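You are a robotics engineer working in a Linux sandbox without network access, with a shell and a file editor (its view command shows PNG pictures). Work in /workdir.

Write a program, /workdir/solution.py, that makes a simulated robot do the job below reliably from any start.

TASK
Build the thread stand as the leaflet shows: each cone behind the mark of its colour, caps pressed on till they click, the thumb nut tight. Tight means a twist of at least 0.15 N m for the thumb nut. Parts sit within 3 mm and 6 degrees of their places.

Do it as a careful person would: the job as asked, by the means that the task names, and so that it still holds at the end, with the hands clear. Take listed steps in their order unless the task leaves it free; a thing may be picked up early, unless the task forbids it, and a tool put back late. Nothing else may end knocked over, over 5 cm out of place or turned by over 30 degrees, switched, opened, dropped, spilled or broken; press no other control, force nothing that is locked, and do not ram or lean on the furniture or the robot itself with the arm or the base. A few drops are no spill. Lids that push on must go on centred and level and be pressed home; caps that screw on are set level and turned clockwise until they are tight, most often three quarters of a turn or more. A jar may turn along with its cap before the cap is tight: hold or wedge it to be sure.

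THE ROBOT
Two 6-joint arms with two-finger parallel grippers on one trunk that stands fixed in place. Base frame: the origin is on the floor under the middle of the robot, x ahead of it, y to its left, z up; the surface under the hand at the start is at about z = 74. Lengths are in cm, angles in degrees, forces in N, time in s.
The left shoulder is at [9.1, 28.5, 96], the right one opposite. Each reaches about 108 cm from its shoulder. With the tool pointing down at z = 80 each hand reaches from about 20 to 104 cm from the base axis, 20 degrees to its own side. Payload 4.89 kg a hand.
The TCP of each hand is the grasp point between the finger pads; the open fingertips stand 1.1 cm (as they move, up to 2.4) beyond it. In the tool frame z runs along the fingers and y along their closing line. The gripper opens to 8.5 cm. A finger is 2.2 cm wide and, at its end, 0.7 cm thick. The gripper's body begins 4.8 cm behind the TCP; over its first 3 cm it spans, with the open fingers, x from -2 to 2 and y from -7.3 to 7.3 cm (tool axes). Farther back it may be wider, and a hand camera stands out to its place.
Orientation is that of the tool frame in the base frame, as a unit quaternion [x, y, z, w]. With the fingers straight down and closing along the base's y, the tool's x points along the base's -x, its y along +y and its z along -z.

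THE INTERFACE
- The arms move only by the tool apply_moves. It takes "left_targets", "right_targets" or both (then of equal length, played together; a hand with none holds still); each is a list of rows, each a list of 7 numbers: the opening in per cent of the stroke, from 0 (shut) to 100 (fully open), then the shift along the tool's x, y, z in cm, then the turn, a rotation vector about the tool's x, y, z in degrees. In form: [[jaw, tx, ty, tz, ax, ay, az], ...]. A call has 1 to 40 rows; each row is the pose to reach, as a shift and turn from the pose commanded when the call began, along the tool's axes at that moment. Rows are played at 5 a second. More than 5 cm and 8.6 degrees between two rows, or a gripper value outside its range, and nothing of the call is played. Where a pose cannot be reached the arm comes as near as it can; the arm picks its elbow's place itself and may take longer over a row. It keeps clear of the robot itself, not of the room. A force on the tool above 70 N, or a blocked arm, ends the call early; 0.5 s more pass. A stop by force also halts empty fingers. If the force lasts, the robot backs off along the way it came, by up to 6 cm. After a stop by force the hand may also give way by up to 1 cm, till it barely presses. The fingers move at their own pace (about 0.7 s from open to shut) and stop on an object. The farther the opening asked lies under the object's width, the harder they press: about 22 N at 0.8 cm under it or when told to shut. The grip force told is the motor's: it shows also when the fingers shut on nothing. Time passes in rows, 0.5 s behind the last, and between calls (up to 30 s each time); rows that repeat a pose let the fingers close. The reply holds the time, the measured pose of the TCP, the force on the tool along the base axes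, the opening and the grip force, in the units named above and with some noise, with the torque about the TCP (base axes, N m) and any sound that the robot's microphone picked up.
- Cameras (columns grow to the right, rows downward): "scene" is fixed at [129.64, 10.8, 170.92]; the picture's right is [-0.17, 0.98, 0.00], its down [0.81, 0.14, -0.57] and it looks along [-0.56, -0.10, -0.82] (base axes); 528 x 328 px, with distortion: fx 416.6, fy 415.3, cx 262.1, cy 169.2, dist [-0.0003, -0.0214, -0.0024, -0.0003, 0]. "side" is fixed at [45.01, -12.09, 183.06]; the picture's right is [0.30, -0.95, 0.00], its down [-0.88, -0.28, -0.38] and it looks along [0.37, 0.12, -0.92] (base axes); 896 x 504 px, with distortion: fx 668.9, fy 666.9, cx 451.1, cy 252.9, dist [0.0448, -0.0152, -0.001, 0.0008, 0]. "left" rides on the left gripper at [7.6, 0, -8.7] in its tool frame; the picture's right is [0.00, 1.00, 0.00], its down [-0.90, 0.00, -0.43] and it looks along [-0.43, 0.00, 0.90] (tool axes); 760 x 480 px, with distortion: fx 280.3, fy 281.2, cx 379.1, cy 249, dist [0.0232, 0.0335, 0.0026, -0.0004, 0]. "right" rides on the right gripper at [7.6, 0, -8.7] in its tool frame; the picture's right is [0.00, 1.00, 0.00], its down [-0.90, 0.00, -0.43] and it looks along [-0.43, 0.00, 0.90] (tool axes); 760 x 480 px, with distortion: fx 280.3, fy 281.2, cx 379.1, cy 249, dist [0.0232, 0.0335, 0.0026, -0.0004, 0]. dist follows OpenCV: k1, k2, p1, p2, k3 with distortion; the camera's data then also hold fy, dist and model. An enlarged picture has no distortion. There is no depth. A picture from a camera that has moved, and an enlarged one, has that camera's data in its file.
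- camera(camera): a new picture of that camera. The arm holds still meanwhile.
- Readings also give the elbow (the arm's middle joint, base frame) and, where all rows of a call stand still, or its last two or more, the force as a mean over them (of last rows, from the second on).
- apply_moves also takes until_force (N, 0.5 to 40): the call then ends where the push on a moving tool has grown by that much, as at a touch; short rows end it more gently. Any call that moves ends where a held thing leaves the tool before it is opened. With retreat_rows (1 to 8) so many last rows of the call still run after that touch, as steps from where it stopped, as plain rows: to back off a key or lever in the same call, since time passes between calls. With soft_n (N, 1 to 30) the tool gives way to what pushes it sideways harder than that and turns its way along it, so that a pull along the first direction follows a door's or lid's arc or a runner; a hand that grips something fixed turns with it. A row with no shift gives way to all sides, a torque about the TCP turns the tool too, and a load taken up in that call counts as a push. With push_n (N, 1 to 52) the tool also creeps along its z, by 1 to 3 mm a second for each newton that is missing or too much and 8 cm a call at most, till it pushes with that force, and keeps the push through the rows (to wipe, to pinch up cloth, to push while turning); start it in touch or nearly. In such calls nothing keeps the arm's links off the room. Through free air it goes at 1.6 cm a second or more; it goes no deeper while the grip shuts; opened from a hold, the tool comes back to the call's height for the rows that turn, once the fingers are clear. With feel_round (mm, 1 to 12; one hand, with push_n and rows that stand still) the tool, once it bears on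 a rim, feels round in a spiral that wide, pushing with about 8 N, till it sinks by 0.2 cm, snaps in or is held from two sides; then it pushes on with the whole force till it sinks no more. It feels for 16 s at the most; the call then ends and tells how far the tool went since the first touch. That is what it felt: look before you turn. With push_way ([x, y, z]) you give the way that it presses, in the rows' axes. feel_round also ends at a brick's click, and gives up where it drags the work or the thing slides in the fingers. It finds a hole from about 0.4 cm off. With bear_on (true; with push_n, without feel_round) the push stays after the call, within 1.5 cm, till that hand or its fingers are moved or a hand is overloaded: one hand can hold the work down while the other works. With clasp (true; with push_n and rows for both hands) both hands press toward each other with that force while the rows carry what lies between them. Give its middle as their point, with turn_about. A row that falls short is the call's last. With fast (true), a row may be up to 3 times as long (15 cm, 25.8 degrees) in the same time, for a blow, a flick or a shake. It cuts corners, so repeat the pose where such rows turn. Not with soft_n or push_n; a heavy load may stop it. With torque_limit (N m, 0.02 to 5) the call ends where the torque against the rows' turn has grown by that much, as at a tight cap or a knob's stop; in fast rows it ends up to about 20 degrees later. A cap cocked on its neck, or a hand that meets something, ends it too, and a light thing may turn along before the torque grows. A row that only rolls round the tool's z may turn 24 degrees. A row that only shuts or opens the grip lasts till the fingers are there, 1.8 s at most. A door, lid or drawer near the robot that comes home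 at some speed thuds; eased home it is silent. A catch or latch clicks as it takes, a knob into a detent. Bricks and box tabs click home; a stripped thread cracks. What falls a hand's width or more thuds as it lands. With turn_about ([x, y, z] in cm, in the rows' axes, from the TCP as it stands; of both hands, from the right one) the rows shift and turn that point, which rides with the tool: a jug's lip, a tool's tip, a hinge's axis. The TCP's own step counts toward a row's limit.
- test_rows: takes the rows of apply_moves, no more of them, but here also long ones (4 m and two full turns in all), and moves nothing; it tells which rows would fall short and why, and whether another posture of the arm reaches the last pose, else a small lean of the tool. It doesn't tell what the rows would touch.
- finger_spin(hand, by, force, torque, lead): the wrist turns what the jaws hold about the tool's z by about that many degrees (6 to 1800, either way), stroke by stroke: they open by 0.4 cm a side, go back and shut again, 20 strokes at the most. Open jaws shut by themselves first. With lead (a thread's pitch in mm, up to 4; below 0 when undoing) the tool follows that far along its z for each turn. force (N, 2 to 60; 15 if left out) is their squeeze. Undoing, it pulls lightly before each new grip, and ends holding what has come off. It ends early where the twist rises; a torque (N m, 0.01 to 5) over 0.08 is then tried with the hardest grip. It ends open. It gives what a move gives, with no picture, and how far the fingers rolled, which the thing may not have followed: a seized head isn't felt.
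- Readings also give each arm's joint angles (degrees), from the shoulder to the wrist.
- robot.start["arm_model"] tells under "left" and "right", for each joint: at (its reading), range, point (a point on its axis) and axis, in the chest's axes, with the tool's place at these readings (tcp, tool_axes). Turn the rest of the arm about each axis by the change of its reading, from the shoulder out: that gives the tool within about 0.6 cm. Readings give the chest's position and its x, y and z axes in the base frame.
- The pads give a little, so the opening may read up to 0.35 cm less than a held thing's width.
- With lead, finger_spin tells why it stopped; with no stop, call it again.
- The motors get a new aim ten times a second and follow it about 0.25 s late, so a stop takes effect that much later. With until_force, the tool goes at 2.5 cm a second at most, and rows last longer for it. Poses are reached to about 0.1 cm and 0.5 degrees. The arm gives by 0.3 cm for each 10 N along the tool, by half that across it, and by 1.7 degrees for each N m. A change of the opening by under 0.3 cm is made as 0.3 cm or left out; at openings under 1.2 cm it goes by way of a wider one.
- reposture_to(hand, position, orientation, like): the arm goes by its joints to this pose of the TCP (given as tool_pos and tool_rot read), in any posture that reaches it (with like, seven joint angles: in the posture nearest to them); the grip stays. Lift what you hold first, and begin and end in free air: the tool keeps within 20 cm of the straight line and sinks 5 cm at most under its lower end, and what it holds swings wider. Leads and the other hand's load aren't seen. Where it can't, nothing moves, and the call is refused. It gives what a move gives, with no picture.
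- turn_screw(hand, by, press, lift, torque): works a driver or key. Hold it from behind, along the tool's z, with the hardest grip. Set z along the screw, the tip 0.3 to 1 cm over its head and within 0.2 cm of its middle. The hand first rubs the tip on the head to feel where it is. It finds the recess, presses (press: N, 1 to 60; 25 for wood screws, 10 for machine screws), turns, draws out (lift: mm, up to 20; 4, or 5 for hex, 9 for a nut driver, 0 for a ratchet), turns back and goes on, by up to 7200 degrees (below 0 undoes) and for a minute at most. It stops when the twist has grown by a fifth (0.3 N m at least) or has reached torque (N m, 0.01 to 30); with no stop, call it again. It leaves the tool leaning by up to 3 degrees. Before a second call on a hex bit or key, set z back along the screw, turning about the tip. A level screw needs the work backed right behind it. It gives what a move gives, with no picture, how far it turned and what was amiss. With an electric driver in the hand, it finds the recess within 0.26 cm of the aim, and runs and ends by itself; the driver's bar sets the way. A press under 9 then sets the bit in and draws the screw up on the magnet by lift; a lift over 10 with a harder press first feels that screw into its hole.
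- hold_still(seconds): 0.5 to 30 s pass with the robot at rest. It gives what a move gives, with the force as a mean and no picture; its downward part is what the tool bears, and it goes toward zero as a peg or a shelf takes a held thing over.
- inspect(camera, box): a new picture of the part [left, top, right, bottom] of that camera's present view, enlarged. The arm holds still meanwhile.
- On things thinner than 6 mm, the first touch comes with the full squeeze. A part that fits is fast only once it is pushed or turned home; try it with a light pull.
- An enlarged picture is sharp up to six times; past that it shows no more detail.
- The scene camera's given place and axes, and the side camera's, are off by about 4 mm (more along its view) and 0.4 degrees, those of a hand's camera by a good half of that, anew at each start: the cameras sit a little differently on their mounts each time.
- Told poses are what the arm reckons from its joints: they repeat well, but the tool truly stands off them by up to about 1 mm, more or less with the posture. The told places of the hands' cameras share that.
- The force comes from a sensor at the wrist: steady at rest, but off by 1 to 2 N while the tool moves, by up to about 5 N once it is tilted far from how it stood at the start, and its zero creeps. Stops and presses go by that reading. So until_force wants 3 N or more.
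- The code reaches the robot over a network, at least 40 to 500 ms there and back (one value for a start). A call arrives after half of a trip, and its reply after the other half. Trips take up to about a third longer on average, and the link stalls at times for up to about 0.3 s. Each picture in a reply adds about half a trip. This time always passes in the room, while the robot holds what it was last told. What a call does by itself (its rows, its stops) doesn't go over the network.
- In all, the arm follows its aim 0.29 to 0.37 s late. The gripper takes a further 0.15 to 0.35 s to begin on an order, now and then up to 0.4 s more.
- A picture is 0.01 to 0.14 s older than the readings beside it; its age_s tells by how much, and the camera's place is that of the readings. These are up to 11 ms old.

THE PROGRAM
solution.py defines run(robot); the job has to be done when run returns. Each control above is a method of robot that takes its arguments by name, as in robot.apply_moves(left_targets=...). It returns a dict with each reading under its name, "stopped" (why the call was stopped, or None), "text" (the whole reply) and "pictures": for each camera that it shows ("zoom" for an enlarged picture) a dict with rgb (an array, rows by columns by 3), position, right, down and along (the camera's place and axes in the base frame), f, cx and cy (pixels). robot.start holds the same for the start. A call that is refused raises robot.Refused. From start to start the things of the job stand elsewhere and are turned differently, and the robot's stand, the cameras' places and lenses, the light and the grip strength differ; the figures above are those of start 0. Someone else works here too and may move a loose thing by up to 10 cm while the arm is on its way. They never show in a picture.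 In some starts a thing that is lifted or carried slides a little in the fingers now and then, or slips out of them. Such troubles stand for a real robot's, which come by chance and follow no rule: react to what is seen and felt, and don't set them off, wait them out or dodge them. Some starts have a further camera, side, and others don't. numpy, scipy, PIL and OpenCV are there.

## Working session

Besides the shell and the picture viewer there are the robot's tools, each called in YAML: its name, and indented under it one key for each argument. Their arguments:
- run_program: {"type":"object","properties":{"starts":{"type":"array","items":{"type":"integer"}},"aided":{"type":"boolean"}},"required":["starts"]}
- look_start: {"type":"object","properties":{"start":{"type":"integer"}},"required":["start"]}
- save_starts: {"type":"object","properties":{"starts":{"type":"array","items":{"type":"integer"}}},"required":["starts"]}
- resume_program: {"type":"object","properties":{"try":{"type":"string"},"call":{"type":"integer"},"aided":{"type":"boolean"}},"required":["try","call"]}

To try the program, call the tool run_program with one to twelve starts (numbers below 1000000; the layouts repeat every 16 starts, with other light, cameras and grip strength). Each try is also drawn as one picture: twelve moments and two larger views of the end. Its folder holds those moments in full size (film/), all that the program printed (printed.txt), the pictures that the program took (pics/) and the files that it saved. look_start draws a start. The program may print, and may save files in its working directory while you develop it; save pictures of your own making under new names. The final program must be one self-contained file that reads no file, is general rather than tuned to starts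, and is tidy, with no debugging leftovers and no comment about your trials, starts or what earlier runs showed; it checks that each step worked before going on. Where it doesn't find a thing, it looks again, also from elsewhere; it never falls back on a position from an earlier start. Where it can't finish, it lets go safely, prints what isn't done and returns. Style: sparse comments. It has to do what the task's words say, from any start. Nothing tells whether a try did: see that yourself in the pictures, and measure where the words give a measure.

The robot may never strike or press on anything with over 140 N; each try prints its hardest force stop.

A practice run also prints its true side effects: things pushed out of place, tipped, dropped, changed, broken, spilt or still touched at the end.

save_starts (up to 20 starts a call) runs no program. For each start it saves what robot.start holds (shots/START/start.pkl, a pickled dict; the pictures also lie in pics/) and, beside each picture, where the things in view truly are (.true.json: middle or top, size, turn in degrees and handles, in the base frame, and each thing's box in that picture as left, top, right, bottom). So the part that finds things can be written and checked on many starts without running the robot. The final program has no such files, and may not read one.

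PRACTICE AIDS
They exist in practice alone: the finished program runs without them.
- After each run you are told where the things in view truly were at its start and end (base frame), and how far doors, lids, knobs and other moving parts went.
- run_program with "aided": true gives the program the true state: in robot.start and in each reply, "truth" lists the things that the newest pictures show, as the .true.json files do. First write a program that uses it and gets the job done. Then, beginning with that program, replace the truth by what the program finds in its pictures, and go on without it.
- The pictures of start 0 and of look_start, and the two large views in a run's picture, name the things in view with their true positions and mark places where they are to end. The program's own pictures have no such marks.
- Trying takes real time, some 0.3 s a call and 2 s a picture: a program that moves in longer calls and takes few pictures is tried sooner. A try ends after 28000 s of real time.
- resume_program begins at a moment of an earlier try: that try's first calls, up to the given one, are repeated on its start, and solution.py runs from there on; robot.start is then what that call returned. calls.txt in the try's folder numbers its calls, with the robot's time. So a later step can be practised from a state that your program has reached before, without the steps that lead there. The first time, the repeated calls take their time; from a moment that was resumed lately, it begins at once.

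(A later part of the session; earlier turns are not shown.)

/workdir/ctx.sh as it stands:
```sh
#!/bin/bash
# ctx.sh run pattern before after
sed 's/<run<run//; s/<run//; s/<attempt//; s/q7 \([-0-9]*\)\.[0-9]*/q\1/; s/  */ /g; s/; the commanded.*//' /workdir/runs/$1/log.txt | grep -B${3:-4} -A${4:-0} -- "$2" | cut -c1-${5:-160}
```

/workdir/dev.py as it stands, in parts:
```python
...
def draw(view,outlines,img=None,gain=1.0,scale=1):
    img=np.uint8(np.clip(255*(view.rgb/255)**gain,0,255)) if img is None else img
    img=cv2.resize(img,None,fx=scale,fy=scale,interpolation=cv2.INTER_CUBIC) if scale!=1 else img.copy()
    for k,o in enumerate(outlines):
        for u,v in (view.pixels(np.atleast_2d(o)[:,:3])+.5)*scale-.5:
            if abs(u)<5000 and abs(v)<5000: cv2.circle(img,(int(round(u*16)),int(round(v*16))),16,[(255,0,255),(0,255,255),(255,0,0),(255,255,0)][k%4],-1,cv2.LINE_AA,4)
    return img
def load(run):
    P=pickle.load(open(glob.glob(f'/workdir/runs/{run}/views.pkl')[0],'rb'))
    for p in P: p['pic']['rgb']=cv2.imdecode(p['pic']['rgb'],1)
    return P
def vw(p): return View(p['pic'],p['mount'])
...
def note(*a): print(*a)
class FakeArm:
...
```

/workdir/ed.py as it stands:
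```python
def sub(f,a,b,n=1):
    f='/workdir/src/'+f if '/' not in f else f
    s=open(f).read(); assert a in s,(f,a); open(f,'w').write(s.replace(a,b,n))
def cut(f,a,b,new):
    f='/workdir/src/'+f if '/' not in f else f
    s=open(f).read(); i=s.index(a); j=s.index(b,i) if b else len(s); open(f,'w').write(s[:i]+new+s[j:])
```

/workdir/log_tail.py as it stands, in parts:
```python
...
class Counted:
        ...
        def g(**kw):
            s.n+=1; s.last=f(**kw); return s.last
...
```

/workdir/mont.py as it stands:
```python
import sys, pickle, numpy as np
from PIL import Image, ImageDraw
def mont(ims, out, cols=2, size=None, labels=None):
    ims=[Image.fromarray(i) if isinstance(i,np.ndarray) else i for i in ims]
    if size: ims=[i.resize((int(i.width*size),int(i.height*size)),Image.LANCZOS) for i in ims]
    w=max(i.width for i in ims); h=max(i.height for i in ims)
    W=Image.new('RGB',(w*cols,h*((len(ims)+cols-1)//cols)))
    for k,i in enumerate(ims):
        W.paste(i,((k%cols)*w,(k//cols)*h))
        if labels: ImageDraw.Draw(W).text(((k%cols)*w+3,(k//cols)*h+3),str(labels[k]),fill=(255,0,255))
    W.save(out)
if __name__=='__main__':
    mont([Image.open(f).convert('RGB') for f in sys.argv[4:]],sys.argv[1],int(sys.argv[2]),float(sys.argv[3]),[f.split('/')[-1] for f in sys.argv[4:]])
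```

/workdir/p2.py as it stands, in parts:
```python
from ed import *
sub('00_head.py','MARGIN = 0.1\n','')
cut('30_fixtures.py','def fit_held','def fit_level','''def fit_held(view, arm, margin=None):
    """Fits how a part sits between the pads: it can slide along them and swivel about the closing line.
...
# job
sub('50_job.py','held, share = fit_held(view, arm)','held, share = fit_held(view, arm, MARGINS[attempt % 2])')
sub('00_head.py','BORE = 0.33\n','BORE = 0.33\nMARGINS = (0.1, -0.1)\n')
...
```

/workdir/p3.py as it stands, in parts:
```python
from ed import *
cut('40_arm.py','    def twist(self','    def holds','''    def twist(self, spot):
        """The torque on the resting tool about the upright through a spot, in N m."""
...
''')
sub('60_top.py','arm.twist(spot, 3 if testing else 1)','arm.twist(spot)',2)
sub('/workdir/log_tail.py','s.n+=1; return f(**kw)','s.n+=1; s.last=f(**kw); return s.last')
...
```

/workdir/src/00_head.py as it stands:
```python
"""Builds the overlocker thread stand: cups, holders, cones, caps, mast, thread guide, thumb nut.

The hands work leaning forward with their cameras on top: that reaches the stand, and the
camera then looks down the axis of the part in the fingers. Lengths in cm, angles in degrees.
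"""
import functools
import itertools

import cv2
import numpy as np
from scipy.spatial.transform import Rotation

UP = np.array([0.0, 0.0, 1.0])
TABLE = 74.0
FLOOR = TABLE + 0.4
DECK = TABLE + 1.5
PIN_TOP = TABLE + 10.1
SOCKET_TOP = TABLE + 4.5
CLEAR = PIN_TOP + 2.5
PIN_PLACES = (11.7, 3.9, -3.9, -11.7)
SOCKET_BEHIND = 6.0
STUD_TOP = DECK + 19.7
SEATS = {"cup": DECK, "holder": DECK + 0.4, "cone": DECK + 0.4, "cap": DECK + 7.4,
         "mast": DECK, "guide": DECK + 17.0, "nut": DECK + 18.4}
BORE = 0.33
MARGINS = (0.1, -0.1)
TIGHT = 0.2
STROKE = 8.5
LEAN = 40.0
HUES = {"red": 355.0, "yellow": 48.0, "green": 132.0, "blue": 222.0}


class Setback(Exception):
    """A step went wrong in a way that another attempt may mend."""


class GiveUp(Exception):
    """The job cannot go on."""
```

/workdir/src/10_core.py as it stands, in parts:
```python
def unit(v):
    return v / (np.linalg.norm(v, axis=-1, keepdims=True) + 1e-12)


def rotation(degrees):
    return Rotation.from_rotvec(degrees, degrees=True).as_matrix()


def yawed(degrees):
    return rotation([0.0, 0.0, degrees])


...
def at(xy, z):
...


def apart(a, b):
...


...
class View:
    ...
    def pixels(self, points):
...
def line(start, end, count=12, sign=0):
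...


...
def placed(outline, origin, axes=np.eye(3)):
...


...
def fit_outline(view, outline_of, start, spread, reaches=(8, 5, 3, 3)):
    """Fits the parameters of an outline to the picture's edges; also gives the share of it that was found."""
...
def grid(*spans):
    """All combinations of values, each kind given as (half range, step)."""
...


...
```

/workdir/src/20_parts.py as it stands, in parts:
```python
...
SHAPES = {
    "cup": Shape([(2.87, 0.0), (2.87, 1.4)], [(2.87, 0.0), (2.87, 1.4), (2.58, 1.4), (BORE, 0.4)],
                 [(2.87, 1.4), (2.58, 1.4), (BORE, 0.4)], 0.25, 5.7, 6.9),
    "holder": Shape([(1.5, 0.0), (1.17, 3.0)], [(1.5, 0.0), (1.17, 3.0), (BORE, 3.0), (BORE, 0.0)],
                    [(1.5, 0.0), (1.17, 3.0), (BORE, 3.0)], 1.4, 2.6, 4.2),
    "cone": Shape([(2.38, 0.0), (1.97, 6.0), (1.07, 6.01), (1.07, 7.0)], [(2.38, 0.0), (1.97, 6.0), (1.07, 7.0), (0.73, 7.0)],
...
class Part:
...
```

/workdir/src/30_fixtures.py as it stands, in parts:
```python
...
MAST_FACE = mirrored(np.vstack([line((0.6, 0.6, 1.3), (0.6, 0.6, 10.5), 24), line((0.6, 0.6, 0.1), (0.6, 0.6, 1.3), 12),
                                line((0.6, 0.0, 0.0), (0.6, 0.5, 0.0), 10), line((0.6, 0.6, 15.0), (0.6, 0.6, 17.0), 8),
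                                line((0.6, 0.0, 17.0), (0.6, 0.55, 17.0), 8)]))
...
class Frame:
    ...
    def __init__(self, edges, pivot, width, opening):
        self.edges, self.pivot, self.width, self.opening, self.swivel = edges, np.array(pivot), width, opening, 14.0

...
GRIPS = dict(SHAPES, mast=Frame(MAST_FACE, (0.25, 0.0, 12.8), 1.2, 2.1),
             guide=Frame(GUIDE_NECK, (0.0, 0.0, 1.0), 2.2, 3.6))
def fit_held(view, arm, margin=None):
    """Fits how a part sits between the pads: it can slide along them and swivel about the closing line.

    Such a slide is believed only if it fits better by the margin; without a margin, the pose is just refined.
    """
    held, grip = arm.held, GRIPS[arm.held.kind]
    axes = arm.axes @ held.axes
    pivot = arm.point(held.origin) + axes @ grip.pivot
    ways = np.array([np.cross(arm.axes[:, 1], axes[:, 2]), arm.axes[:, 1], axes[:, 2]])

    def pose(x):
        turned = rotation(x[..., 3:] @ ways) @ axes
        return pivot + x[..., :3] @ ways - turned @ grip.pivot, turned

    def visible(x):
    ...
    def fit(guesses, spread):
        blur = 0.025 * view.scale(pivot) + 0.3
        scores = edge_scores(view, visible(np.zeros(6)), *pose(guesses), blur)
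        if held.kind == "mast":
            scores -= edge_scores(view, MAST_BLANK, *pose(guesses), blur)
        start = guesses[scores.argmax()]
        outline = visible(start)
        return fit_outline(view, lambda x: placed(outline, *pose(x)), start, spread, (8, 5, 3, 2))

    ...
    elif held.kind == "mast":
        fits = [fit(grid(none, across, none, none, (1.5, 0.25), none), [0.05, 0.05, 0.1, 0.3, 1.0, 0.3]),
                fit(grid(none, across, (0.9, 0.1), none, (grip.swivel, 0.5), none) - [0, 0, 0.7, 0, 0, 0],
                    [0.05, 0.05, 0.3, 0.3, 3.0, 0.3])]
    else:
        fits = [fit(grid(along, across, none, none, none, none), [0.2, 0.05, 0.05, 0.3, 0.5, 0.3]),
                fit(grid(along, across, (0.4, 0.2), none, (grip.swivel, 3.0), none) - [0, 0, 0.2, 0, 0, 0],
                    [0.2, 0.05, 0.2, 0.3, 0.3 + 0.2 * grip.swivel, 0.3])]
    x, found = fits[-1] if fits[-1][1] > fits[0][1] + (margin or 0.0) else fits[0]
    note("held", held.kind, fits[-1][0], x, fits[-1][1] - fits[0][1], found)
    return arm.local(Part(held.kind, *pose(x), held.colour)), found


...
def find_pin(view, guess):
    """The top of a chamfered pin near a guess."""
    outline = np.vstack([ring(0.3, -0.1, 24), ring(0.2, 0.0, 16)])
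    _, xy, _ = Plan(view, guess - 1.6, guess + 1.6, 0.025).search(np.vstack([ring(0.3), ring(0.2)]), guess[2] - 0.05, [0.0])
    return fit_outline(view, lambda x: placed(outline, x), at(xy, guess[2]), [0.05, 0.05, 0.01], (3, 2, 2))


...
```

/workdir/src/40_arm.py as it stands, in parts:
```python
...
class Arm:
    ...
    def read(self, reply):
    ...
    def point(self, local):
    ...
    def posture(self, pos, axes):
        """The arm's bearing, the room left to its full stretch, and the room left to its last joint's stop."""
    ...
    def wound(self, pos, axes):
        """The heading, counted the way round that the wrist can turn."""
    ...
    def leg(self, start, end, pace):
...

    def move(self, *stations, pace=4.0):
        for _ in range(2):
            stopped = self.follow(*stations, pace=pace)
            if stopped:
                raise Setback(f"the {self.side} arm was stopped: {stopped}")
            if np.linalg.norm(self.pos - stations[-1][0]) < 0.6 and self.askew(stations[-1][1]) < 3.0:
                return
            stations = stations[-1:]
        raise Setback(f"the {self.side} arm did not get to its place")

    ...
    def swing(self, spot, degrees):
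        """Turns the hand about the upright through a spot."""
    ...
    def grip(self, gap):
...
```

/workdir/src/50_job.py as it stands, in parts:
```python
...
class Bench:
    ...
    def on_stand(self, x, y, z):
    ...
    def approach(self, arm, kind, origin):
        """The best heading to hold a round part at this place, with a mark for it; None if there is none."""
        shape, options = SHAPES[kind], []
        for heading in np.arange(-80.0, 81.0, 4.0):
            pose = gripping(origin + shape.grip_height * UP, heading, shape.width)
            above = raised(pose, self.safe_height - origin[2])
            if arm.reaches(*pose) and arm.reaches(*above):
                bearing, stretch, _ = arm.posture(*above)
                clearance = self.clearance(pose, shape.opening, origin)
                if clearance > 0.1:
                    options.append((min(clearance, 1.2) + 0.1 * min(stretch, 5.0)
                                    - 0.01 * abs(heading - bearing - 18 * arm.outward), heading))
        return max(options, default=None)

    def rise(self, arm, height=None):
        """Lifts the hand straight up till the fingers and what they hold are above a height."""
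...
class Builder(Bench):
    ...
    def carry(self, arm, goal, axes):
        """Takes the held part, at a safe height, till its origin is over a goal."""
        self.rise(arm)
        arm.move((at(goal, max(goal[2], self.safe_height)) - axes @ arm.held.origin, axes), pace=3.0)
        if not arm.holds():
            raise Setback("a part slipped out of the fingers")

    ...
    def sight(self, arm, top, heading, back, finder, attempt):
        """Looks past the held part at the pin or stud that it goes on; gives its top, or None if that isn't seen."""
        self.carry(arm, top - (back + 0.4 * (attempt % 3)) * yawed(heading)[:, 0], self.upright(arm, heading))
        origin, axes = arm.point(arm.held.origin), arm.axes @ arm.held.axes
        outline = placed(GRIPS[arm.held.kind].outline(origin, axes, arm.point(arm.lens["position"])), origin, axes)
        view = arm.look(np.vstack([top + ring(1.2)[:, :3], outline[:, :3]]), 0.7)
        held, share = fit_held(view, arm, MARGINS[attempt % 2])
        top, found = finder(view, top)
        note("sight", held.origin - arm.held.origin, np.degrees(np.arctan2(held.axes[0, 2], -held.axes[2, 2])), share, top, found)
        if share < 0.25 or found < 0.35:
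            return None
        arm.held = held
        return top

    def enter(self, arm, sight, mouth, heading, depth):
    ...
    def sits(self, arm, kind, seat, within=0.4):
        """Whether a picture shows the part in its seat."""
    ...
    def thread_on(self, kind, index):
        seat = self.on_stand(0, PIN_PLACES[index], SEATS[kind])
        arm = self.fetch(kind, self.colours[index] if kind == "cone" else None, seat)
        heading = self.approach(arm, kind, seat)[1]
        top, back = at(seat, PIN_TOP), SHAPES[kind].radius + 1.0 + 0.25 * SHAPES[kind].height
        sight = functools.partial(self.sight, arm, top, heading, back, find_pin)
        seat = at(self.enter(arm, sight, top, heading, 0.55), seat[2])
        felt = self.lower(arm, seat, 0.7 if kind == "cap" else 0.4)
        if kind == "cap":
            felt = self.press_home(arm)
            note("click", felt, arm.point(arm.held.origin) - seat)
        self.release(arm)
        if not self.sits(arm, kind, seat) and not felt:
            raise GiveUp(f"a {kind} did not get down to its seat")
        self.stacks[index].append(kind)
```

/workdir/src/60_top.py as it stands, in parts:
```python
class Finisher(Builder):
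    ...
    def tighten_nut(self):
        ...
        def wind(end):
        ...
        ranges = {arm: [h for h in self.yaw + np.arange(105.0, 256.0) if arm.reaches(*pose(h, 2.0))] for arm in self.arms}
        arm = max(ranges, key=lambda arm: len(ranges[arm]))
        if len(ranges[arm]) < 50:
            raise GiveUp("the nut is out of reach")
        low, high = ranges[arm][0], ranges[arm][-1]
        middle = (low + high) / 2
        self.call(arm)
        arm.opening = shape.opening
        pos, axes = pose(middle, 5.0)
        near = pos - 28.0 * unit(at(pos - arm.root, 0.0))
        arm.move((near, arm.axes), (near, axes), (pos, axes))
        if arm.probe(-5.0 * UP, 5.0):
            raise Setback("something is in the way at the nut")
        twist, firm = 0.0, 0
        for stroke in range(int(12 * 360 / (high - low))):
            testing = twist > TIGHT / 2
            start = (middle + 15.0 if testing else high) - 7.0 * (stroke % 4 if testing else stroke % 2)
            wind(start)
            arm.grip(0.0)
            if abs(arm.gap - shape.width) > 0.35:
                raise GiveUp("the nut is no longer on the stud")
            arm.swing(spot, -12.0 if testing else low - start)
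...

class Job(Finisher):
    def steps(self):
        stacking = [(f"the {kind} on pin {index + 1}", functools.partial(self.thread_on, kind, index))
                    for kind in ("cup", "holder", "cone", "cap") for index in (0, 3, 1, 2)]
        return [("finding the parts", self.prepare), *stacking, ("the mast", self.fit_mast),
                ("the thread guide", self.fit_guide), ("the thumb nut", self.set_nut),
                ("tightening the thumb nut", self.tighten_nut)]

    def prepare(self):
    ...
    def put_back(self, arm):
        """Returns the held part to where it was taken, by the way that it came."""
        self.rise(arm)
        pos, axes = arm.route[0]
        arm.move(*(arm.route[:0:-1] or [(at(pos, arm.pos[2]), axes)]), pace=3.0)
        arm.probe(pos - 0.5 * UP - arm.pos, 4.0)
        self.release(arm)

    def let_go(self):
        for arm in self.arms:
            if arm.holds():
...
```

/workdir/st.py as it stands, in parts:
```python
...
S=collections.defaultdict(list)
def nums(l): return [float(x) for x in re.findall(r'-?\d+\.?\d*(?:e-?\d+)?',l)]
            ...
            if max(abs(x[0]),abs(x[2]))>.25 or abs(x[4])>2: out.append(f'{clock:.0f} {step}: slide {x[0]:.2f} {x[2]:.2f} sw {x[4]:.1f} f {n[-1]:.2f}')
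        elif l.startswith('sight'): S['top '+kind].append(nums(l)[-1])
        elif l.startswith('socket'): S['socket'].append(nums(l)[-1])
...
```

```bash
cd /workdir && cat > e3.py <<'E'
import re,glob,numpy as np,cv2
img=np.full((600,1200,3),255,np.uint8); cols=[(255,0,0),(0,150,0),(0,0,255),(0,0,0),(200,0,200),(0,170,200),(200,150,0),(120,120,120)]
k=0
for d in sorted(glob.glob('runs/018_*')):
    t=open(d+'/log.txt').read()
    if 'tightening' not in t: continue
    for l in t[t.index('tightening'):].split('\n'):
        if ('twist<' in l or 'wind<' in l):
            n=[float(x) for x in re.findall(r'-?\d+\.?\d*',l.replace('q7',''))]
            if n[6]>4: cv2.circle(img,(int((n[4]%360-100)*7.5),int(300-n[10]*600)),3,cols[k],-1)
    cv2.putText(img,d[-3:],(20+60*k,20),0,.6,cols[k],2); k+=1
for y in (-.4,-.2,0,.2,.4): cv2.line(img,(0,int(300-y*600)),(1200,int(300-y*600)),(200,200,200))
cv2.imwrite('v/a.png',img)
E
python3 e3.py; ./ctx.sh 018_start182 "^twist 2[1-7]" 6 0 120 | grep -v "grip<" | sed 's/<tighten_nut//' | cut -c1-110
```

```text
 . 1145.70 r move<wind [91.32 -7.41 96.5 ] [-112.7 -41.9] g 4.25 F [-0.1 1. 0.2] T -0.02 q-55
 . 1153.40 r swing [90.74 -5.96 96.46] [130. -41.8] g 2.73 F [ 2.6 1.5 -2.7] T 0.45 q69
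 . 1154.50 r twist [90.76 -5.97 96.46] [129.9 -41.9] g 2.73 F [ 2.6 1.8 -2.4] T 0.37 q69
 . 1157.30 r twist [90.69 -6.05 96.48] [129.4 -41.9] g 4.20 F [ 0.8 -0.4 -2.4] T -0.01 q70
twist 21 False 0.35
 . 1160.10 r move<wind [90.57 -6.69 96.87] [-167.4 -42.3] g 4.20 F [ 0.5 -0.3 -1.6] T 0.06 q1
 . 1162.80 r swing [90.59 -6.56 96.88] [-178.8 -42.3] g 2.75 F [2.1 0.1 0.6] T 0.14 q12
 . 1163.90 r twist [90.58 -6.56 96.88] [-178.8 -42.2] g 2.75 F [1.9 0. 0.3] T 0.15 q12
 . 1166.50 r twist [90.58 -6.56 96.76] [-179.3 -42.2] g 4.15 F [ 0.5 -0.1 -3. ] T 0.04 q12
twist 22 True 0.11
 . 1167.70 r move<wind [90.68 -6.63 96.85] [-174.1 -41.9] g 4.15 F [ 0.4 -0.4 -2.7] T 0.04 q7
 . 1171.00 r swing [90.68 -6.47 96.85] [174.1 -42. ] g 2.67 F [ 0. -0.6 -3.1] T 0.15 q18
 . 1172.10 r twist [90.67 -6.45 96.85] [174.1 -42.1] g 2.67 F [ 0.2 -0.8 -3.2] T 0.14 q18
 . 1174.80 r twist [90.67 -6.45 96.85] [174.1 -42.1] g 4.20 F [ 0.3 -1.1 -3.4] T 0.11 q18
twist 23 True 0.03
 . 1177.90 r move<wind [91.16 -7.26 96.75] [-105.7 -42.2] g 4.20 F [-0.4 1. 0.7] T -0.05 q-64
 . 1185.20 r swing [91.15 -5.97 96.76] [130.1 -42.3] g 2.67 F [ 4.3 -1.8 -1.7] T 0.36 q69
 . 1186.30 r twist [91.15 -6. 96.76] [130. -42.2] g 2.67 F [ 4.2 -1.4 -1.4] T 0.28 q69
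 . 1189.00 r twist [91.01 -6.03 96.78] [129.4 -42.4] g 4.20 F [ 1.2 -0.5 -2.1] T -0.05 q70
twist 24 False 0.32
 . 1191.90 r move<wind [90.65 -6.73 96.85] [-160.3 -42.3] g 4.20 F [ 0.9 -0.7 -2.2] T 0.11 q-4
 . 1195.50 r swing [90.75 -6.64 96.85] [-171.6 -42.3] g 2.80 F [ 4.4 -0.3 0.1] T 0.32 q5
 . 1196.50 r twist [90.73 -6.65 96.85] [-171.7 -42.3] g 2.80 F [ 4.2 -0.4 -0. ] T 0.33 q5
 . 1200.00 r twist [90.82 -6.64 96.84] [-171.5 -42.3] g 4.20 F [ 1. -0. -2.5] T 0.03 q5
twist 25 True 0.31
 . 1201.20 r move<wind [90.45 -6.67 96.73] [-167.8 -41.9] g 4.20 F [ 0.9 -0.4 -2.6] T 0.07 q1
 . 1203.90 r swing [90.5 -6.46 96.71] [-179.5 -41.8] g 2.80 F [ 0.8 -0.9 -2.3] T 0.19 q12
 . 1205.00 r twist [90.51 -6.45 96.71] [-179.6 -41.8] g 2.80 F [ 0.7 -0.8 -2.5] T 0.19 q12
 . 1207.40 r twist [90.51 -6.45 96.71] [179.9 -41.8] g 4.20 F [ 0.1 -0.5 -2.5] T 0.07 q13
twist 26 True 0.12
 . 1208.60 r move<wind [90.6 -6.65 96.81] [-173.9 -41.8] g 4.20 F [ 1. -1. -2.4] T 0.11 q7
 . 1211.30 r swing [90.64 -6.44 96.79] [174.1 -42.1] g 2.75 F [ 0.9 -0.3 -2.7] T 0.17 q18
 . 1212.40 r twist [90.64 -6.45 96.79] [174.3 -42.1] g 2.75 F [ 0.6 -0. -2.4] T 0.15 q18
 . 1215.00 r twist [90.64 -6.45 96.8 ] [174.3 -41.8] g 4.25 F [ 0.5 -1.3 -2.5] T 0.15 q18
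twist 27 True -0.01
```

View /workdir/v/a.png

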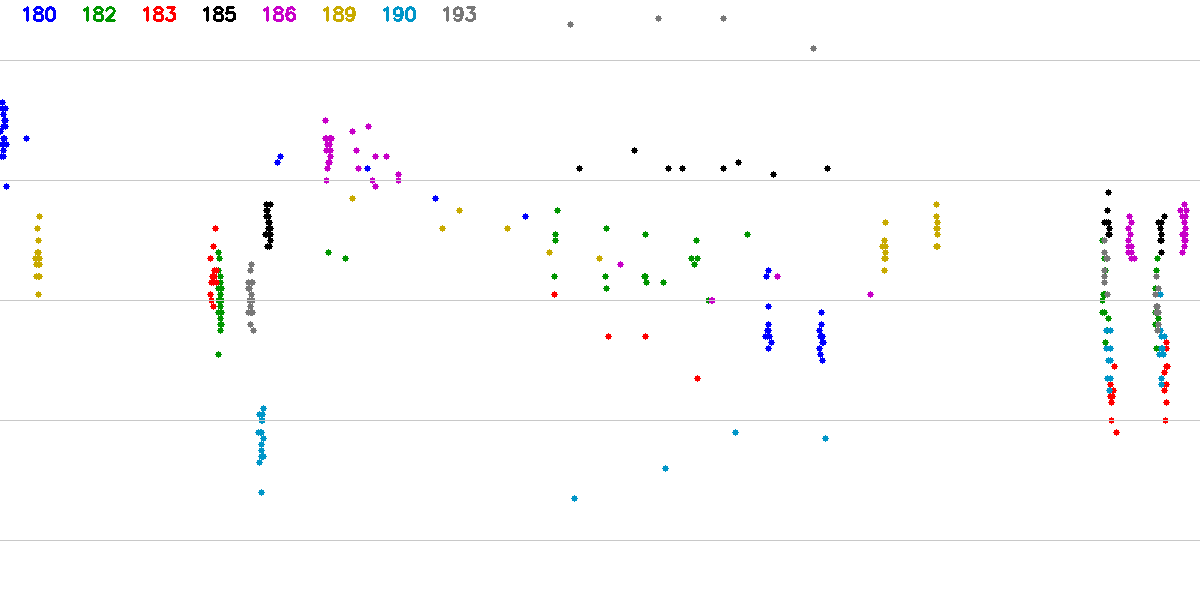

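```bash
cd /workdir && for s in 180 186 189 193; do echo $s; sed -n '/===== the mast/,/===== the thread/p' runs/018_start$s/log.txt | grep -E "^(held|socket|entered|TRUE)" | cut -c1-130; done; ./ctx.sh 018_start186 "^twist [3-5] " 5 0 190 | grep swing; ./ctx.sh 018_start185 "sits holder.*0.23" 10 0 130; for s in 183 190; do grep -B3 -E "^entered 0.* -?0\.[0-4][0-9 ]*\]|^sight.* 0\.[0-3][0-9]$" runs/018_start$s/log.txt | grep -E "^(sight|entered|  PIC)" | cut -c1-130; done
```

```text
180
TRUE mast mast [-0.03  0.   -0.04] 0 believed tilt 0.46
held mast [-0.   -0.11  0.05 -0.03  1.78  0.  ] [-0.03 -0.11 -0.04 -0.01  1.29  0.  ] 0.03 0.69
TRUE mast mast [-0.12 -0.11  0.  ] 0 believed tilt 1.22
held mast [ 0.    0.02  0.    0.09 -0.01 -0.  ] [ 0.    0.02  0.    0.09 -0.01 -0.  ] 0.00 0.61
socket [93.53 -1.07 78.5 ] 0.78391075
entered 0 [ 0.03  0.02 -0.05]
TRUE mast mast [-0.07 -0.01  0.01] 0 believed tilt 0.22
held mast [ 0.   -0.11  0.05  0.06 -0.66  0.  ] [ 0.   -0.11  0.05  0.06 -0.66  0.  ] 0.01 0.87
TRUE mast mast [-0.03 -0.11 -0.04] 0 believed tilt 0.44
held mast [ 0.01  0.02  0.01  0.07 -0.03 -0.  ] [ 0.01  0.02  0.01  0.07 -0.03 -0.  ] 0.00 0.94
socket [93.51 -1.07 78.5 ] 0.7595458
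entered 1 [ 0.06  0.02 -0.84]
186
TRUE mast mast [-0.04 -0.   -0.05] 0 believed tilt 0.53
held mast [-0.    0.   -0.08 -0.01  1.76 -0.  ] [-0.02  0.   -0.08 -0.02  1.65 -0.  ] 0.00 0.87
TRUE mast mast [-0.14  0.    0.03] 0 believed tilt 1.61
held mast [-0.    0.03 -0.    0.07  0.03  0.  ] [-0.    0.03 -0.    0.07  0.03  0.  ] 0.00 0.52
socket [92.9  -1.06 78.5 ] 0.8168082
entered 0 [ 0.16  0.04 -0.09]
TRUE mast mast [ 0.02 -0.01 -0.06] 0 believed tilt 0.23
held mast [ 0.   -0.   -0.06  0.02 -0.7  -0.  ] [ 0.   -0.   -0.06  0.02 -0.7  -0.  ] 0.01 0.92
TRUE mast mast [ 0.05 -0.01 -0.01] 0 believed tilt 0.88
held mast [-0.    0.02 -0.    0.04  0.01  0.  ] [-0.    0.02 -0.    0.04  0.01  0.  ] 0.00 0.82
socket [92.92 -1.06 78.5 ] 0.81802833
entered 1 [ 0.03 -0.01 -0.94]
189
TRUE mast mast [-0.05 -0.04 -0.14] 0 believed tilt 0.65
held mast [-0.   -0.   -0.2   0.03  1.    0.  ] [-0.   -0.01 -0.19  0.03  1.04  0.  ] -0.01 0.86
TRUE mast mast [-0.1  -0.04  0.05] 0 believed tilt 1.17
held mast [ 0.01  0.02  0.    0.09 -0.03  0.  ] [ 0.01  0.02  0.    0.09 -0.03  0.  ] 0.00 0.70
socket [91.88  4.03 78.5 ] 0.7679963
entered 0 [ 0.06  0.02 -0.03]
TRUE mast mast [ 0.01 -0.03 -0.18] 0 believed tilt 0.26
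held mast [-0.    0.01 -0.18  0.07  0.07  0.  ] [-0.    0.01 -0.18  0.07  0.07  0.  ] 0.10 0.92
TRUE mast mast [ 0.   -0.01  0.01] 0 believed tilt 0.35
held mast [ 0.01  0.03  0.01  0.05 -0.06 -0.  ] [ 0.01  0.03  0.01  0.05 -0.06 -0.  ] 0.00 0.79
socket [91.9   4.03 78.5 ] 0.75351775
entered 1 [ 0.02  0.04 -1.03]
193
TRUE mast mast [-0.14 -0.01 -0.07] 0 believed tilt 0.23
held mast [-0.    0.01 -0.08 -0.02  0.94 -0.  ] [-0.01  0.   -0.07 -0.03  0.93 -0.  ] 0.02 0.65
TRUE mast mast [-0.19 -0.    0.  ] 0 believed tilt 1.12
held mast [ 0.    0.02  0.    0.06 -0.02 -0.  ] [ 0.    0.02  0.    0.06 -0.02 -0.  ] 0.00 0.53
socket [92.16 -5.47 78.5 ] 0.7854598
entered 0 [ 0.02 -0.03 -0.03]
TRUE mast mast [-0.06  0.04 -0.08] 0 believed tilt 0.39
held mast [-0.   -0.06 -0.1   0.13  0.61  0.  ] [-0.   -0.06 -0.1   0.13  0.61  0.  ] -0.01 0.71
TRUE mast mast [-0.09 -0.02  0.02] 0 believed tilt 1.02
held mast [ 0.    0.02  0.    0.07 -0.01 -0.  ] [ 0.    0.02  0.    0.07 -0.01 -0.  ] 0.00 0.55
socket [92.1  -5.46 78.5 ] 0.7639003
entered 1 [-0.03 -0.04 -0.98]
 . 867.30 r swing<tighten_nut [91.84 -0.75 96.75] [144.1 -41.9] g 2.73 F [-1.6 -1.4 0.1] T 0.25 q54
 . 882.90 r swing<tighten_nut [91.9 -0.72 96.74] [143.9 -41.7] g 2.73 F [-2. -1.4 0.6] T 0.29 q54
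 . 897.60 r swing<tighten_nut [91.87 -0.63 96.83] [143.8 -42.1] g 2.67 F [-2.1 -1. 0.8] T 0.29 q55
held holder [ 0. -0.06 0.01 0.1 0.05 -0.02] [ 0. -0.06 0. 0.1 0.04 -0.02] 0.00 0.61
sight [ 0. -0.06 -0. ] 39.72 0.61 [87.36 5.77 84.1 ] 0.93
 . 218.10 l move<settle<enter [86.72 5.69 88.72] [ 0.1 40. ] g 2.55 F [-1.3 -2.7 -1.2] T 0.21 q-165
 . 220.30 l probe<enter<thread_on [86.73 5.71 87.25] [ 0.1 40. ] g 2.55 F [-0.7 -2.6 -1.2] T 0.23 q-165
entered 0 [ 0.03 -0. -0.85]
 . 224.60 l probe<lower<thread_on [86.74 5.67 79.85] [ 0.1 40. ] g 2.55 F [-0.9 -2.7 0.2] T 0.22 q-165 TOUCH
seated holder [ 0.04 -0.04 -0.05]
 . 226.30 l grip<release<thread_on [86.74 5.67 79.85] [ 0.1 40. ] g 4.25 F [-0.9 -2.7 -0.2] T 0.21 q-165
 . 228.30 l move<rise<release [86.68 5.68 88.99] [ 0.1 40. ] g 4.25 F [-1.1 -2.9 -1.8] T 0.21 q-165
 PIC 27 left sits
sits holder [0. 0.04 0.7 ] 0.23
  PIC 49 left sight
sight [ 0.03 -0.07 -0.02] 40.19 0.64 [88.29 -7.52 84.1 ] 0.33
  PIC 85 right sight
sight [ 0.01  0.01 -0.05] 39.86 0.62 [ 93.98 -11.46  95.2 ] 0.39
entered 0 [ 0.    0.01 -0.28]
  PIC 16 left sight
sight [ 0.05 -0.06  0.  ] 39.82 0.78 [87.36 -2.08 84.1 ] 0.35
entered 0 [-0.04 -0.02 -0.22]
  PIC 37 right sight
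sight [-0.01  0.    0.01] 40.24 0.66 [86.32 -9.83 84.1 ] 0.20
  PIC 46 left sight
sight [ 0.12 -0.07 -0.04] 39.24 0.72 [ 87.27 -17.59  84.1 ] 0.35
sight [ 0.01 -0.04  0.  ] 40.02 0.48 [92.93 -5.99 95.2 ] 0.47
entered 0 [ 0.05  0.01 -0.47]
```

```bash
cd /workdir && cat > e4.py <<'E'
import dev
from dev import *
dev.note=lambda *a: None
ims=[];lab=[]
for s in (186,193,180):
    P=load(f'018_start{s}'); ks=[k for k,p in enumerate(P) if p['who']=='sight_socket']
    for k in (ks[1],ks[3]):
        p=P[k]; v=vw(p); os_=[]
        for h in (P[ks[0]]['held'],p['held']):
            o,ax=p['pos']+p['axes']@h['origin'],p['axes']@h['axes']; os_.append(placed(MAST_FACE,o,ax))
        c=v.pixels(o); sc=2.5; im=draw(v,os_,gain=.8,scale=sc)
        M=np.float32([[1,0,170-c[0]*sc],[0,1,200-c[1]*sc]]); ims.append(cv2.warpAffine(im,M,(340,340))); lab.append(f'{s}:{k}')
for s,k in ((183,49),(190,16),(190,37),(190,46),(183,85),(185,27)):
    p=load(f'018_start{s}')[k]; v=vw(p); im=draw(v,[],gain=.8); ims.append(cv2.resize(im[:,140:620],(340,340))); lab.append(f'{s}:{k}')
mont(ims,'v/a.png',4,size=1,labels=lab)
E
python3 e4.py
```

```text
(no output)
```

View /workdir/v/a.png

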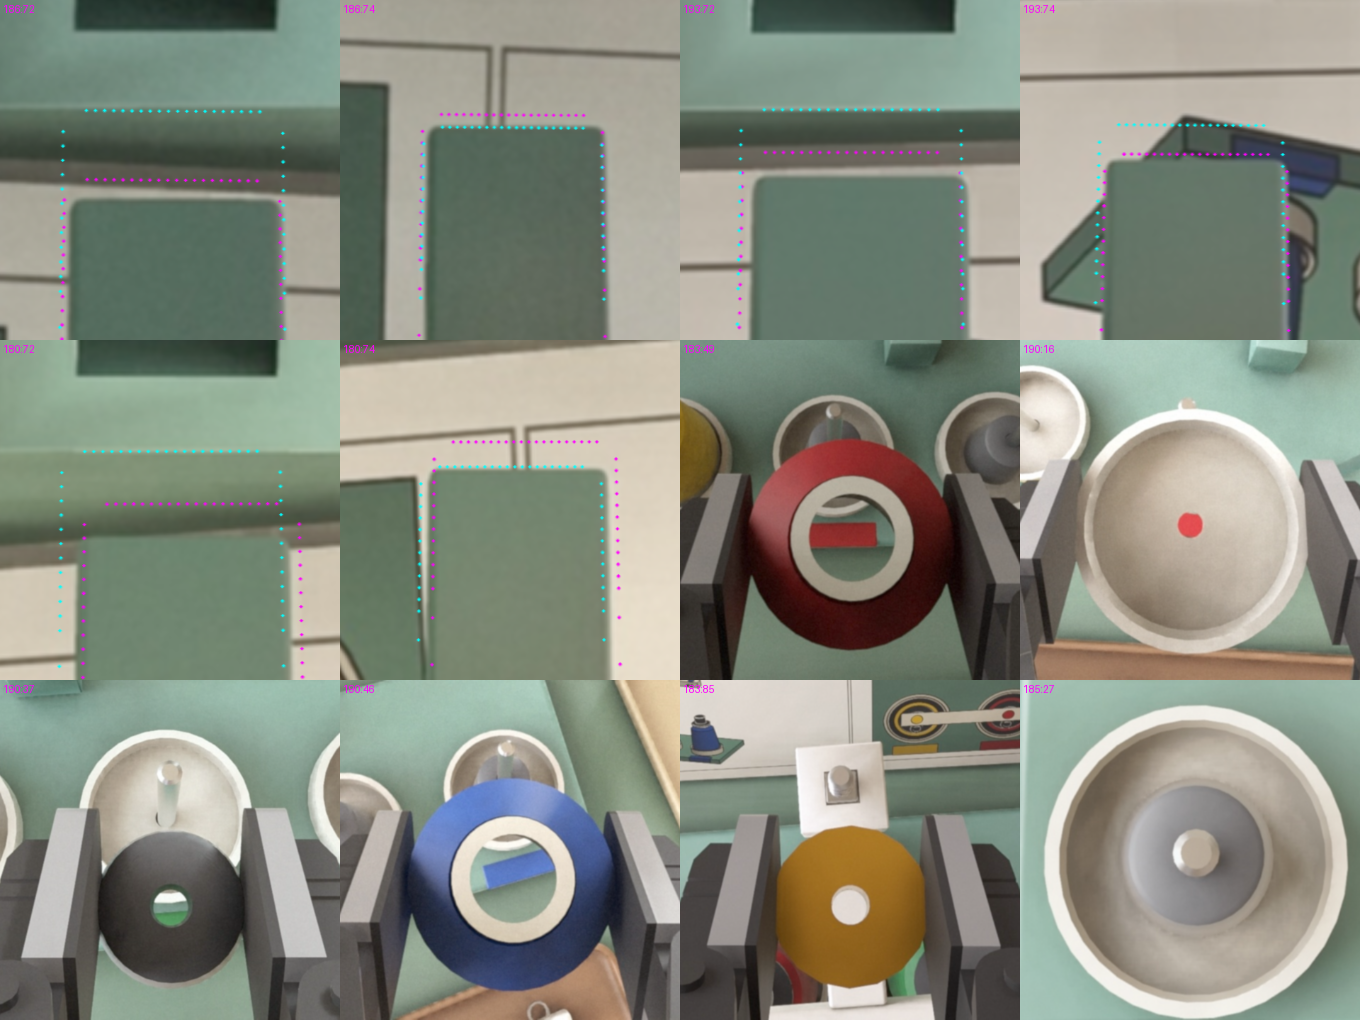

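```bash
cd /workdir && cat > e5.py <<'E'
from dev import *
ims=[]
for s in (191,187):
    P=load(f'018_start{s}')
    ks=[k for k,p in enumerate(P) if p['who']=='overlook']
    k=ks[0] if s==187 else [k for k in ks if k>38][0]
    ims.append(np.uint8(255*(P[k]['pic']['rgb']/255)**.8))
ims.append(cv2.resize(cv2.imread('start0/pics/000_scene.png')[...,::-1],(760,480)))
P=load('018_start187'); ims.append(P[20]['pic']['rgb'])
mont(ims,'v/a.png',2,size=.9)
E
python3 e5.py
```

```text
(no output)
```

View /workdir/v/a.png

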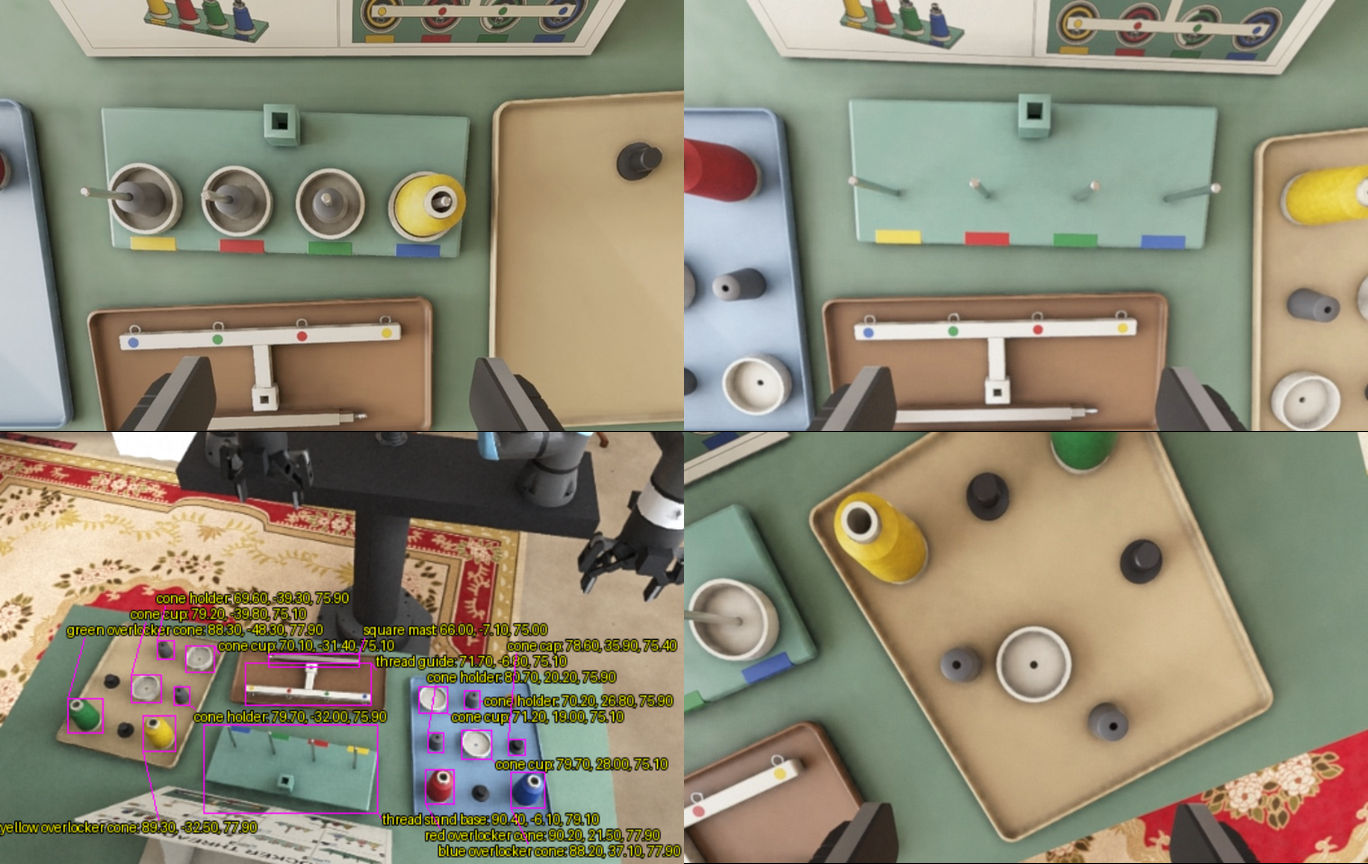

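```bash
cd /workdir && cat > p4.py <<'E'
from ed import *
# detour
sub('40_arm.py','''    def move(self, *stations, pace=4.0):
        for _ in range(2):
''','''    def detour(self, start, end):
        """Stations nearer to the shoulder, if a wide turn between two poses would pass out of reach."""
        poses = self.leg(start, end, np.inf)
        spare = min(self.posture(*pose)[1] for pose in poses)
        if len(poses) < 6 or spare > 0.5:
            return []
        back = (3.0 - 1.2 * spare) * unit(at((start[0] + end[0]) / 2 - self.root, 0.0))
        return [(start[0] - back, start[1]), (end[0] - back, end[1])]

    def move(self, *stations, pace=4.0):
        stations = tuple(pose for start, end in zip(((self.pos, self.axes),) + stations, stations)
                         for pose in self.detour(start, end) + [end])
        for _ in range(2):
''')
sub('60_top.py','''        pos, axes = pose(middle, 5.0)
        near = pos - 28.0 * unit(at(pos - arm.root, 0.0))
        arm.move((near, arm.axes), (near, axes), (pos, axes))
''','''        arm.move(pose(middle, 5.0))
''')
cut('60_top.py','        twist, firm = 0.0, 0','class Job','''        twist, turned, firm = 0.0, 0.0, 0
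        for stroke in itertools.count():
            testing = twist > TIGHT / 2
            wind(middle + 20.0 if testing else high)
            rest = arm.twist(spot) if testing else None
            arm.grip(0.0)
            if abs(arm.gap - shape.width) > 0.35:
                raise GiveUp("the nut is no longer on the stud")
            # On a tight nut the twist swells and sinks as the pads slip over its flats.
            for turn in [5.0] * 8 if testing else [high - low - 7.0 * (stroke % 4)]:
                arm.swing(spot, -turn)
                twist, turned = arm.twist(spot), turned + turn
                if testing and twist - rest > TIGHT + 0.04:
                    break
            # The sensor's zero depends on the pose, so it is read again with the fingers open.
            arm.grip(shape.opening)
            twist -= arm.twist(spot)
            note("twist", stroke, testing, twist)
            if testing and twist > TIGHT:
                firm += 1
                if firm >= 2 and self.sits(arm, "nut", self.nut_seat, 0.25):
                    return
            if firm == 6 or turned > 15 * 360.0:
                raise GiveUp("the nut does not get down tight")


''')
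# mast fit
cut('30_fixtures.py','''        return fit_outline(view, lambda x: placed(outline, *pose(x))''','''    x, found = fits[-1] if''','''        return fit_outline(view, lambda x: placed(outline, *pose(x)), start, spread, (3, 2) if mast else (8, 5, 3, 2))

    none, across, along = (0, 1), (0.1, 0.05), (0.7, 0.05)
    if margin is None:
        fits = [fit(grid(none, (0.1, 0.02), none, none, (1.5, 0.05), none), [0.02, 0.05, 0.02, 0.2, 0.1, 0.2])]
    elif mast:
        fits = [fit(grid(none, across, none, none, none, none), [0.02, 0.05, 0.05, 0.2, 0.1, 0.2]),
                fit(grid(none, across, (0.7, 0.1), none, (grip.swivel, 0.25), none) - [0, 0, 0.5, 0, 0, 0],
                    [0.02, 0.05, 0.1, 0.2, 0.3, 0.2])]
    else:
        fits = [fit(grid(along, across, none, none, none, none), [0.2, 0.05, 0.05, 0.3, 0.5, 0.3]),
                fit(grid(along, across, (0.4, 0.2), none, (grip.swivel, 3.0), none) - [0, 0, 0.2, 0, 0, 0],
                    [0.2, 0.05, 0.2, 0.3, 0.3 + 0.2 * grip.swivel, 0.3])]
''')
sub('30_fixtures.py','''        if held.kind == "mast":
            scores''','''        if mast:
            scores''')
sub('30_fixtures.py','held, grip = arm.held, GRIPS[arm.held.kind]\n    axes','held, grip, mast = arm.held, GRIPS[arm.held.kind], arm.held.kind == "mast"\n    axes')
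sub('30_fixtures.py','np.array(pivot), width, opening, 14.0','np.array(pivot), width, opening, 9.0')
sub('30_fixtures.py','guess - 1.6, guess + 1.6','guess - 1.25, guess + 1.25')
sub('50_job.py','SHAPES[kind].radius + 1.0 + 0.25 * SHAPES[kind].height','1.3 * SHAPES[kind].radius + 0.7 + 0.2 * SHAPES[kind].height')
sub('50_job.py','''        top, found = finder(view, top)
''','''        seen, found = finder(view, top)
''')
sub('50_job.py','''share, top, found)
        if share < 0.25 or found < 0.35:
            return None
        arm.held = held
        return top
''','''share, seen, found, apart(seen, top))
        if share < 0.25 or found < 0.25 + 0.25 * min(apart(seen, top), 1.0):
            return None
        arm.held = held
        return seen
''')
sub('50_job.py','''        for heading in np.arange(-80.0, 81.0, 4.0):''','''        for heading in np.arange(-180.0, 180.0, 4.0):''')
sub('50_job.py','''                    options.append((min(clearance, 1.2) + 0.1 * min(stretch, 5.0)
                                    - 0.01 * abs(heading - bearing - 18 * arm.outward), heading))
''','''                    winding = abs(arm.wound(*pose) - bearing - 18.0 * arm.outward)
                    options.append((min(clearance, 1.2) + 0.1 * min(stretch, 5.0) - 0.01 * min(winding, 130.0), heading))
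''')
sub('50_job.py','''        self.rise(arm)
        arm.move((at(goal, max(goal[2], self.safe_height)) - axes @ arm.held.origin, axes), pace=3.0)
''','''        self.rise(arm)
        way = [goal]
        start, end = ((point - self.origin) @ yawed(self.yaw) for point in (arm.point(arm.held.origin), goal))
        if arm.held.kind in SHAPES and abs(start[1] - end[1]) > 8.0:
            way[:0] = [self.on_stand(LANE, y, 0.0) for y in (np.clip(start[1], -19.0, 19.0), np.clip(end[1], -19.0, 19.0))
                       if abs(end[1]) < 19.0 or start[1] * end[1] < 0]
        arm.move(*[(at(point, max(goal[2], self.safe_height)) - axes @ arm.held.origin, axes) for point in way], pace=3.0)
''')
sub('50_job.py','''"""Takes the held part, at a safe height, till its origin is over a goal."""''','''"""Takes the held part, at a safe height and not across the pins, till its origin is over a goal."""''')
sub('00_head.py','SOCKET_BEHIND = 6.0\n','SOCKET_BEHIND = 6.0\nLANE = -6.6\n')
sub('/workdir/st.py',"S['top '+kind].append(nums(l)[-1])","S['top '+kind].append(nums(l)[-2]); S['off '+kind].append(nums(l)[-1])")
E
python3 p4.py; cat > e6.py <<'E'
import dev
from dev import *
dev.note=lambda *a: None
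D=[]
for r in sorted(glob.glob('runs/01[68]_*')):
    P=load(r[5:]); ks=[k for k,p in enumerate(P) if p['who']=='sight_socket']
    for a,b in zip(ks,ks[1:]):
        if 'dist' in P[a]['pic'] and 'dist' not in P[b]['pic']: D.append((r[-3:],P[ks[0]]['held'],P[a],P[b]))
for sw,dz,m in ((0,0,.1),(0,0,-.1),(4,0,.1),(-4,0,.1),(0,.4,.1),(0,.4,-.1)):
    out=[]
    for s,h0,a,b in D:
        arm=FakeArm(dict(a,held=h0)); h=arm.held; g=GRIPS['mast']
        pv=h.origin+h.axes@g.pivot; ax=rotation([0,-sw,0])@h.axes; arm.held=Part('mast',pv-ax@g.pivot+dz*ax[:,2],ax)
        arm.held,f1=fit_held(vw(a),arm,m); arm.pos,arm.axes=b['pos'],b['axes']; q,f2=fit_held(vw(b),arm)
        out.append([*((q.origin-h.origin)@h.axes),f1,f2])
    o=np.array(out); np.set_printoptions(precision=2); print(sw,dz,m,'x',np.sort(o[:,0])[[0,1,2,len(o)//2,-3,-2,-1]],'y',np.sort(o[:,1])[[0,len(o)//2,-1]],'z',np.sort(o[:,2])[[0,len(o)//2,-1]],'f',o[:,3].min().round(2),o[:,4].min().round(2))
E
python3 e6.py
```

```text
0 0 0.1 x [-0.96 -0.31 -0.29 -0.13 -0.06 -0.05 -0.03] y [-0.09 -0.02  0.07] z [-0.21  0.01  0.08] f 0.7 0.42
0 0 -0.1 x [-1.1  -0.96 -0.31 -0.14 -0.09 -0.09 -0.03] y [-0.1  -0.02  0.07] z [-0.21 -0.02  0.1 ] f 0.7 0.35
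4 0 0.1 x [-1.13 -1.1  -0.99 -0.17 -0.09 -0.09 -0.02] y [-0.1  -0.01  0.07] z [-0.21 -0.01  0.1 ] f 0.66 0.31
-4 0 0.1 x [-0.82 -0.32 -0.29 -0.13  0.79  0.81  0.85] y [-0.09 -0.01  0.14] z [-0.21 -0.01  0.07] f 0.71 0.31
0 0.4 0.1 x [-1.1  -0.96 -0.31 -0.14 -0.09 -0.09 -0.03] y [-0.1  -0.02  0.07] z [-0.21 -0.02  0.1 ] f 0.7 0.35
0 0.4 -0.1 x [-1.1  -0.96 -0.31 -0.14 -0.09 -0.09 -0.03] y [-0.1  -0.02  0.07] z [-0.21 -0.02  0.1 ] f 0.7 0.35
```

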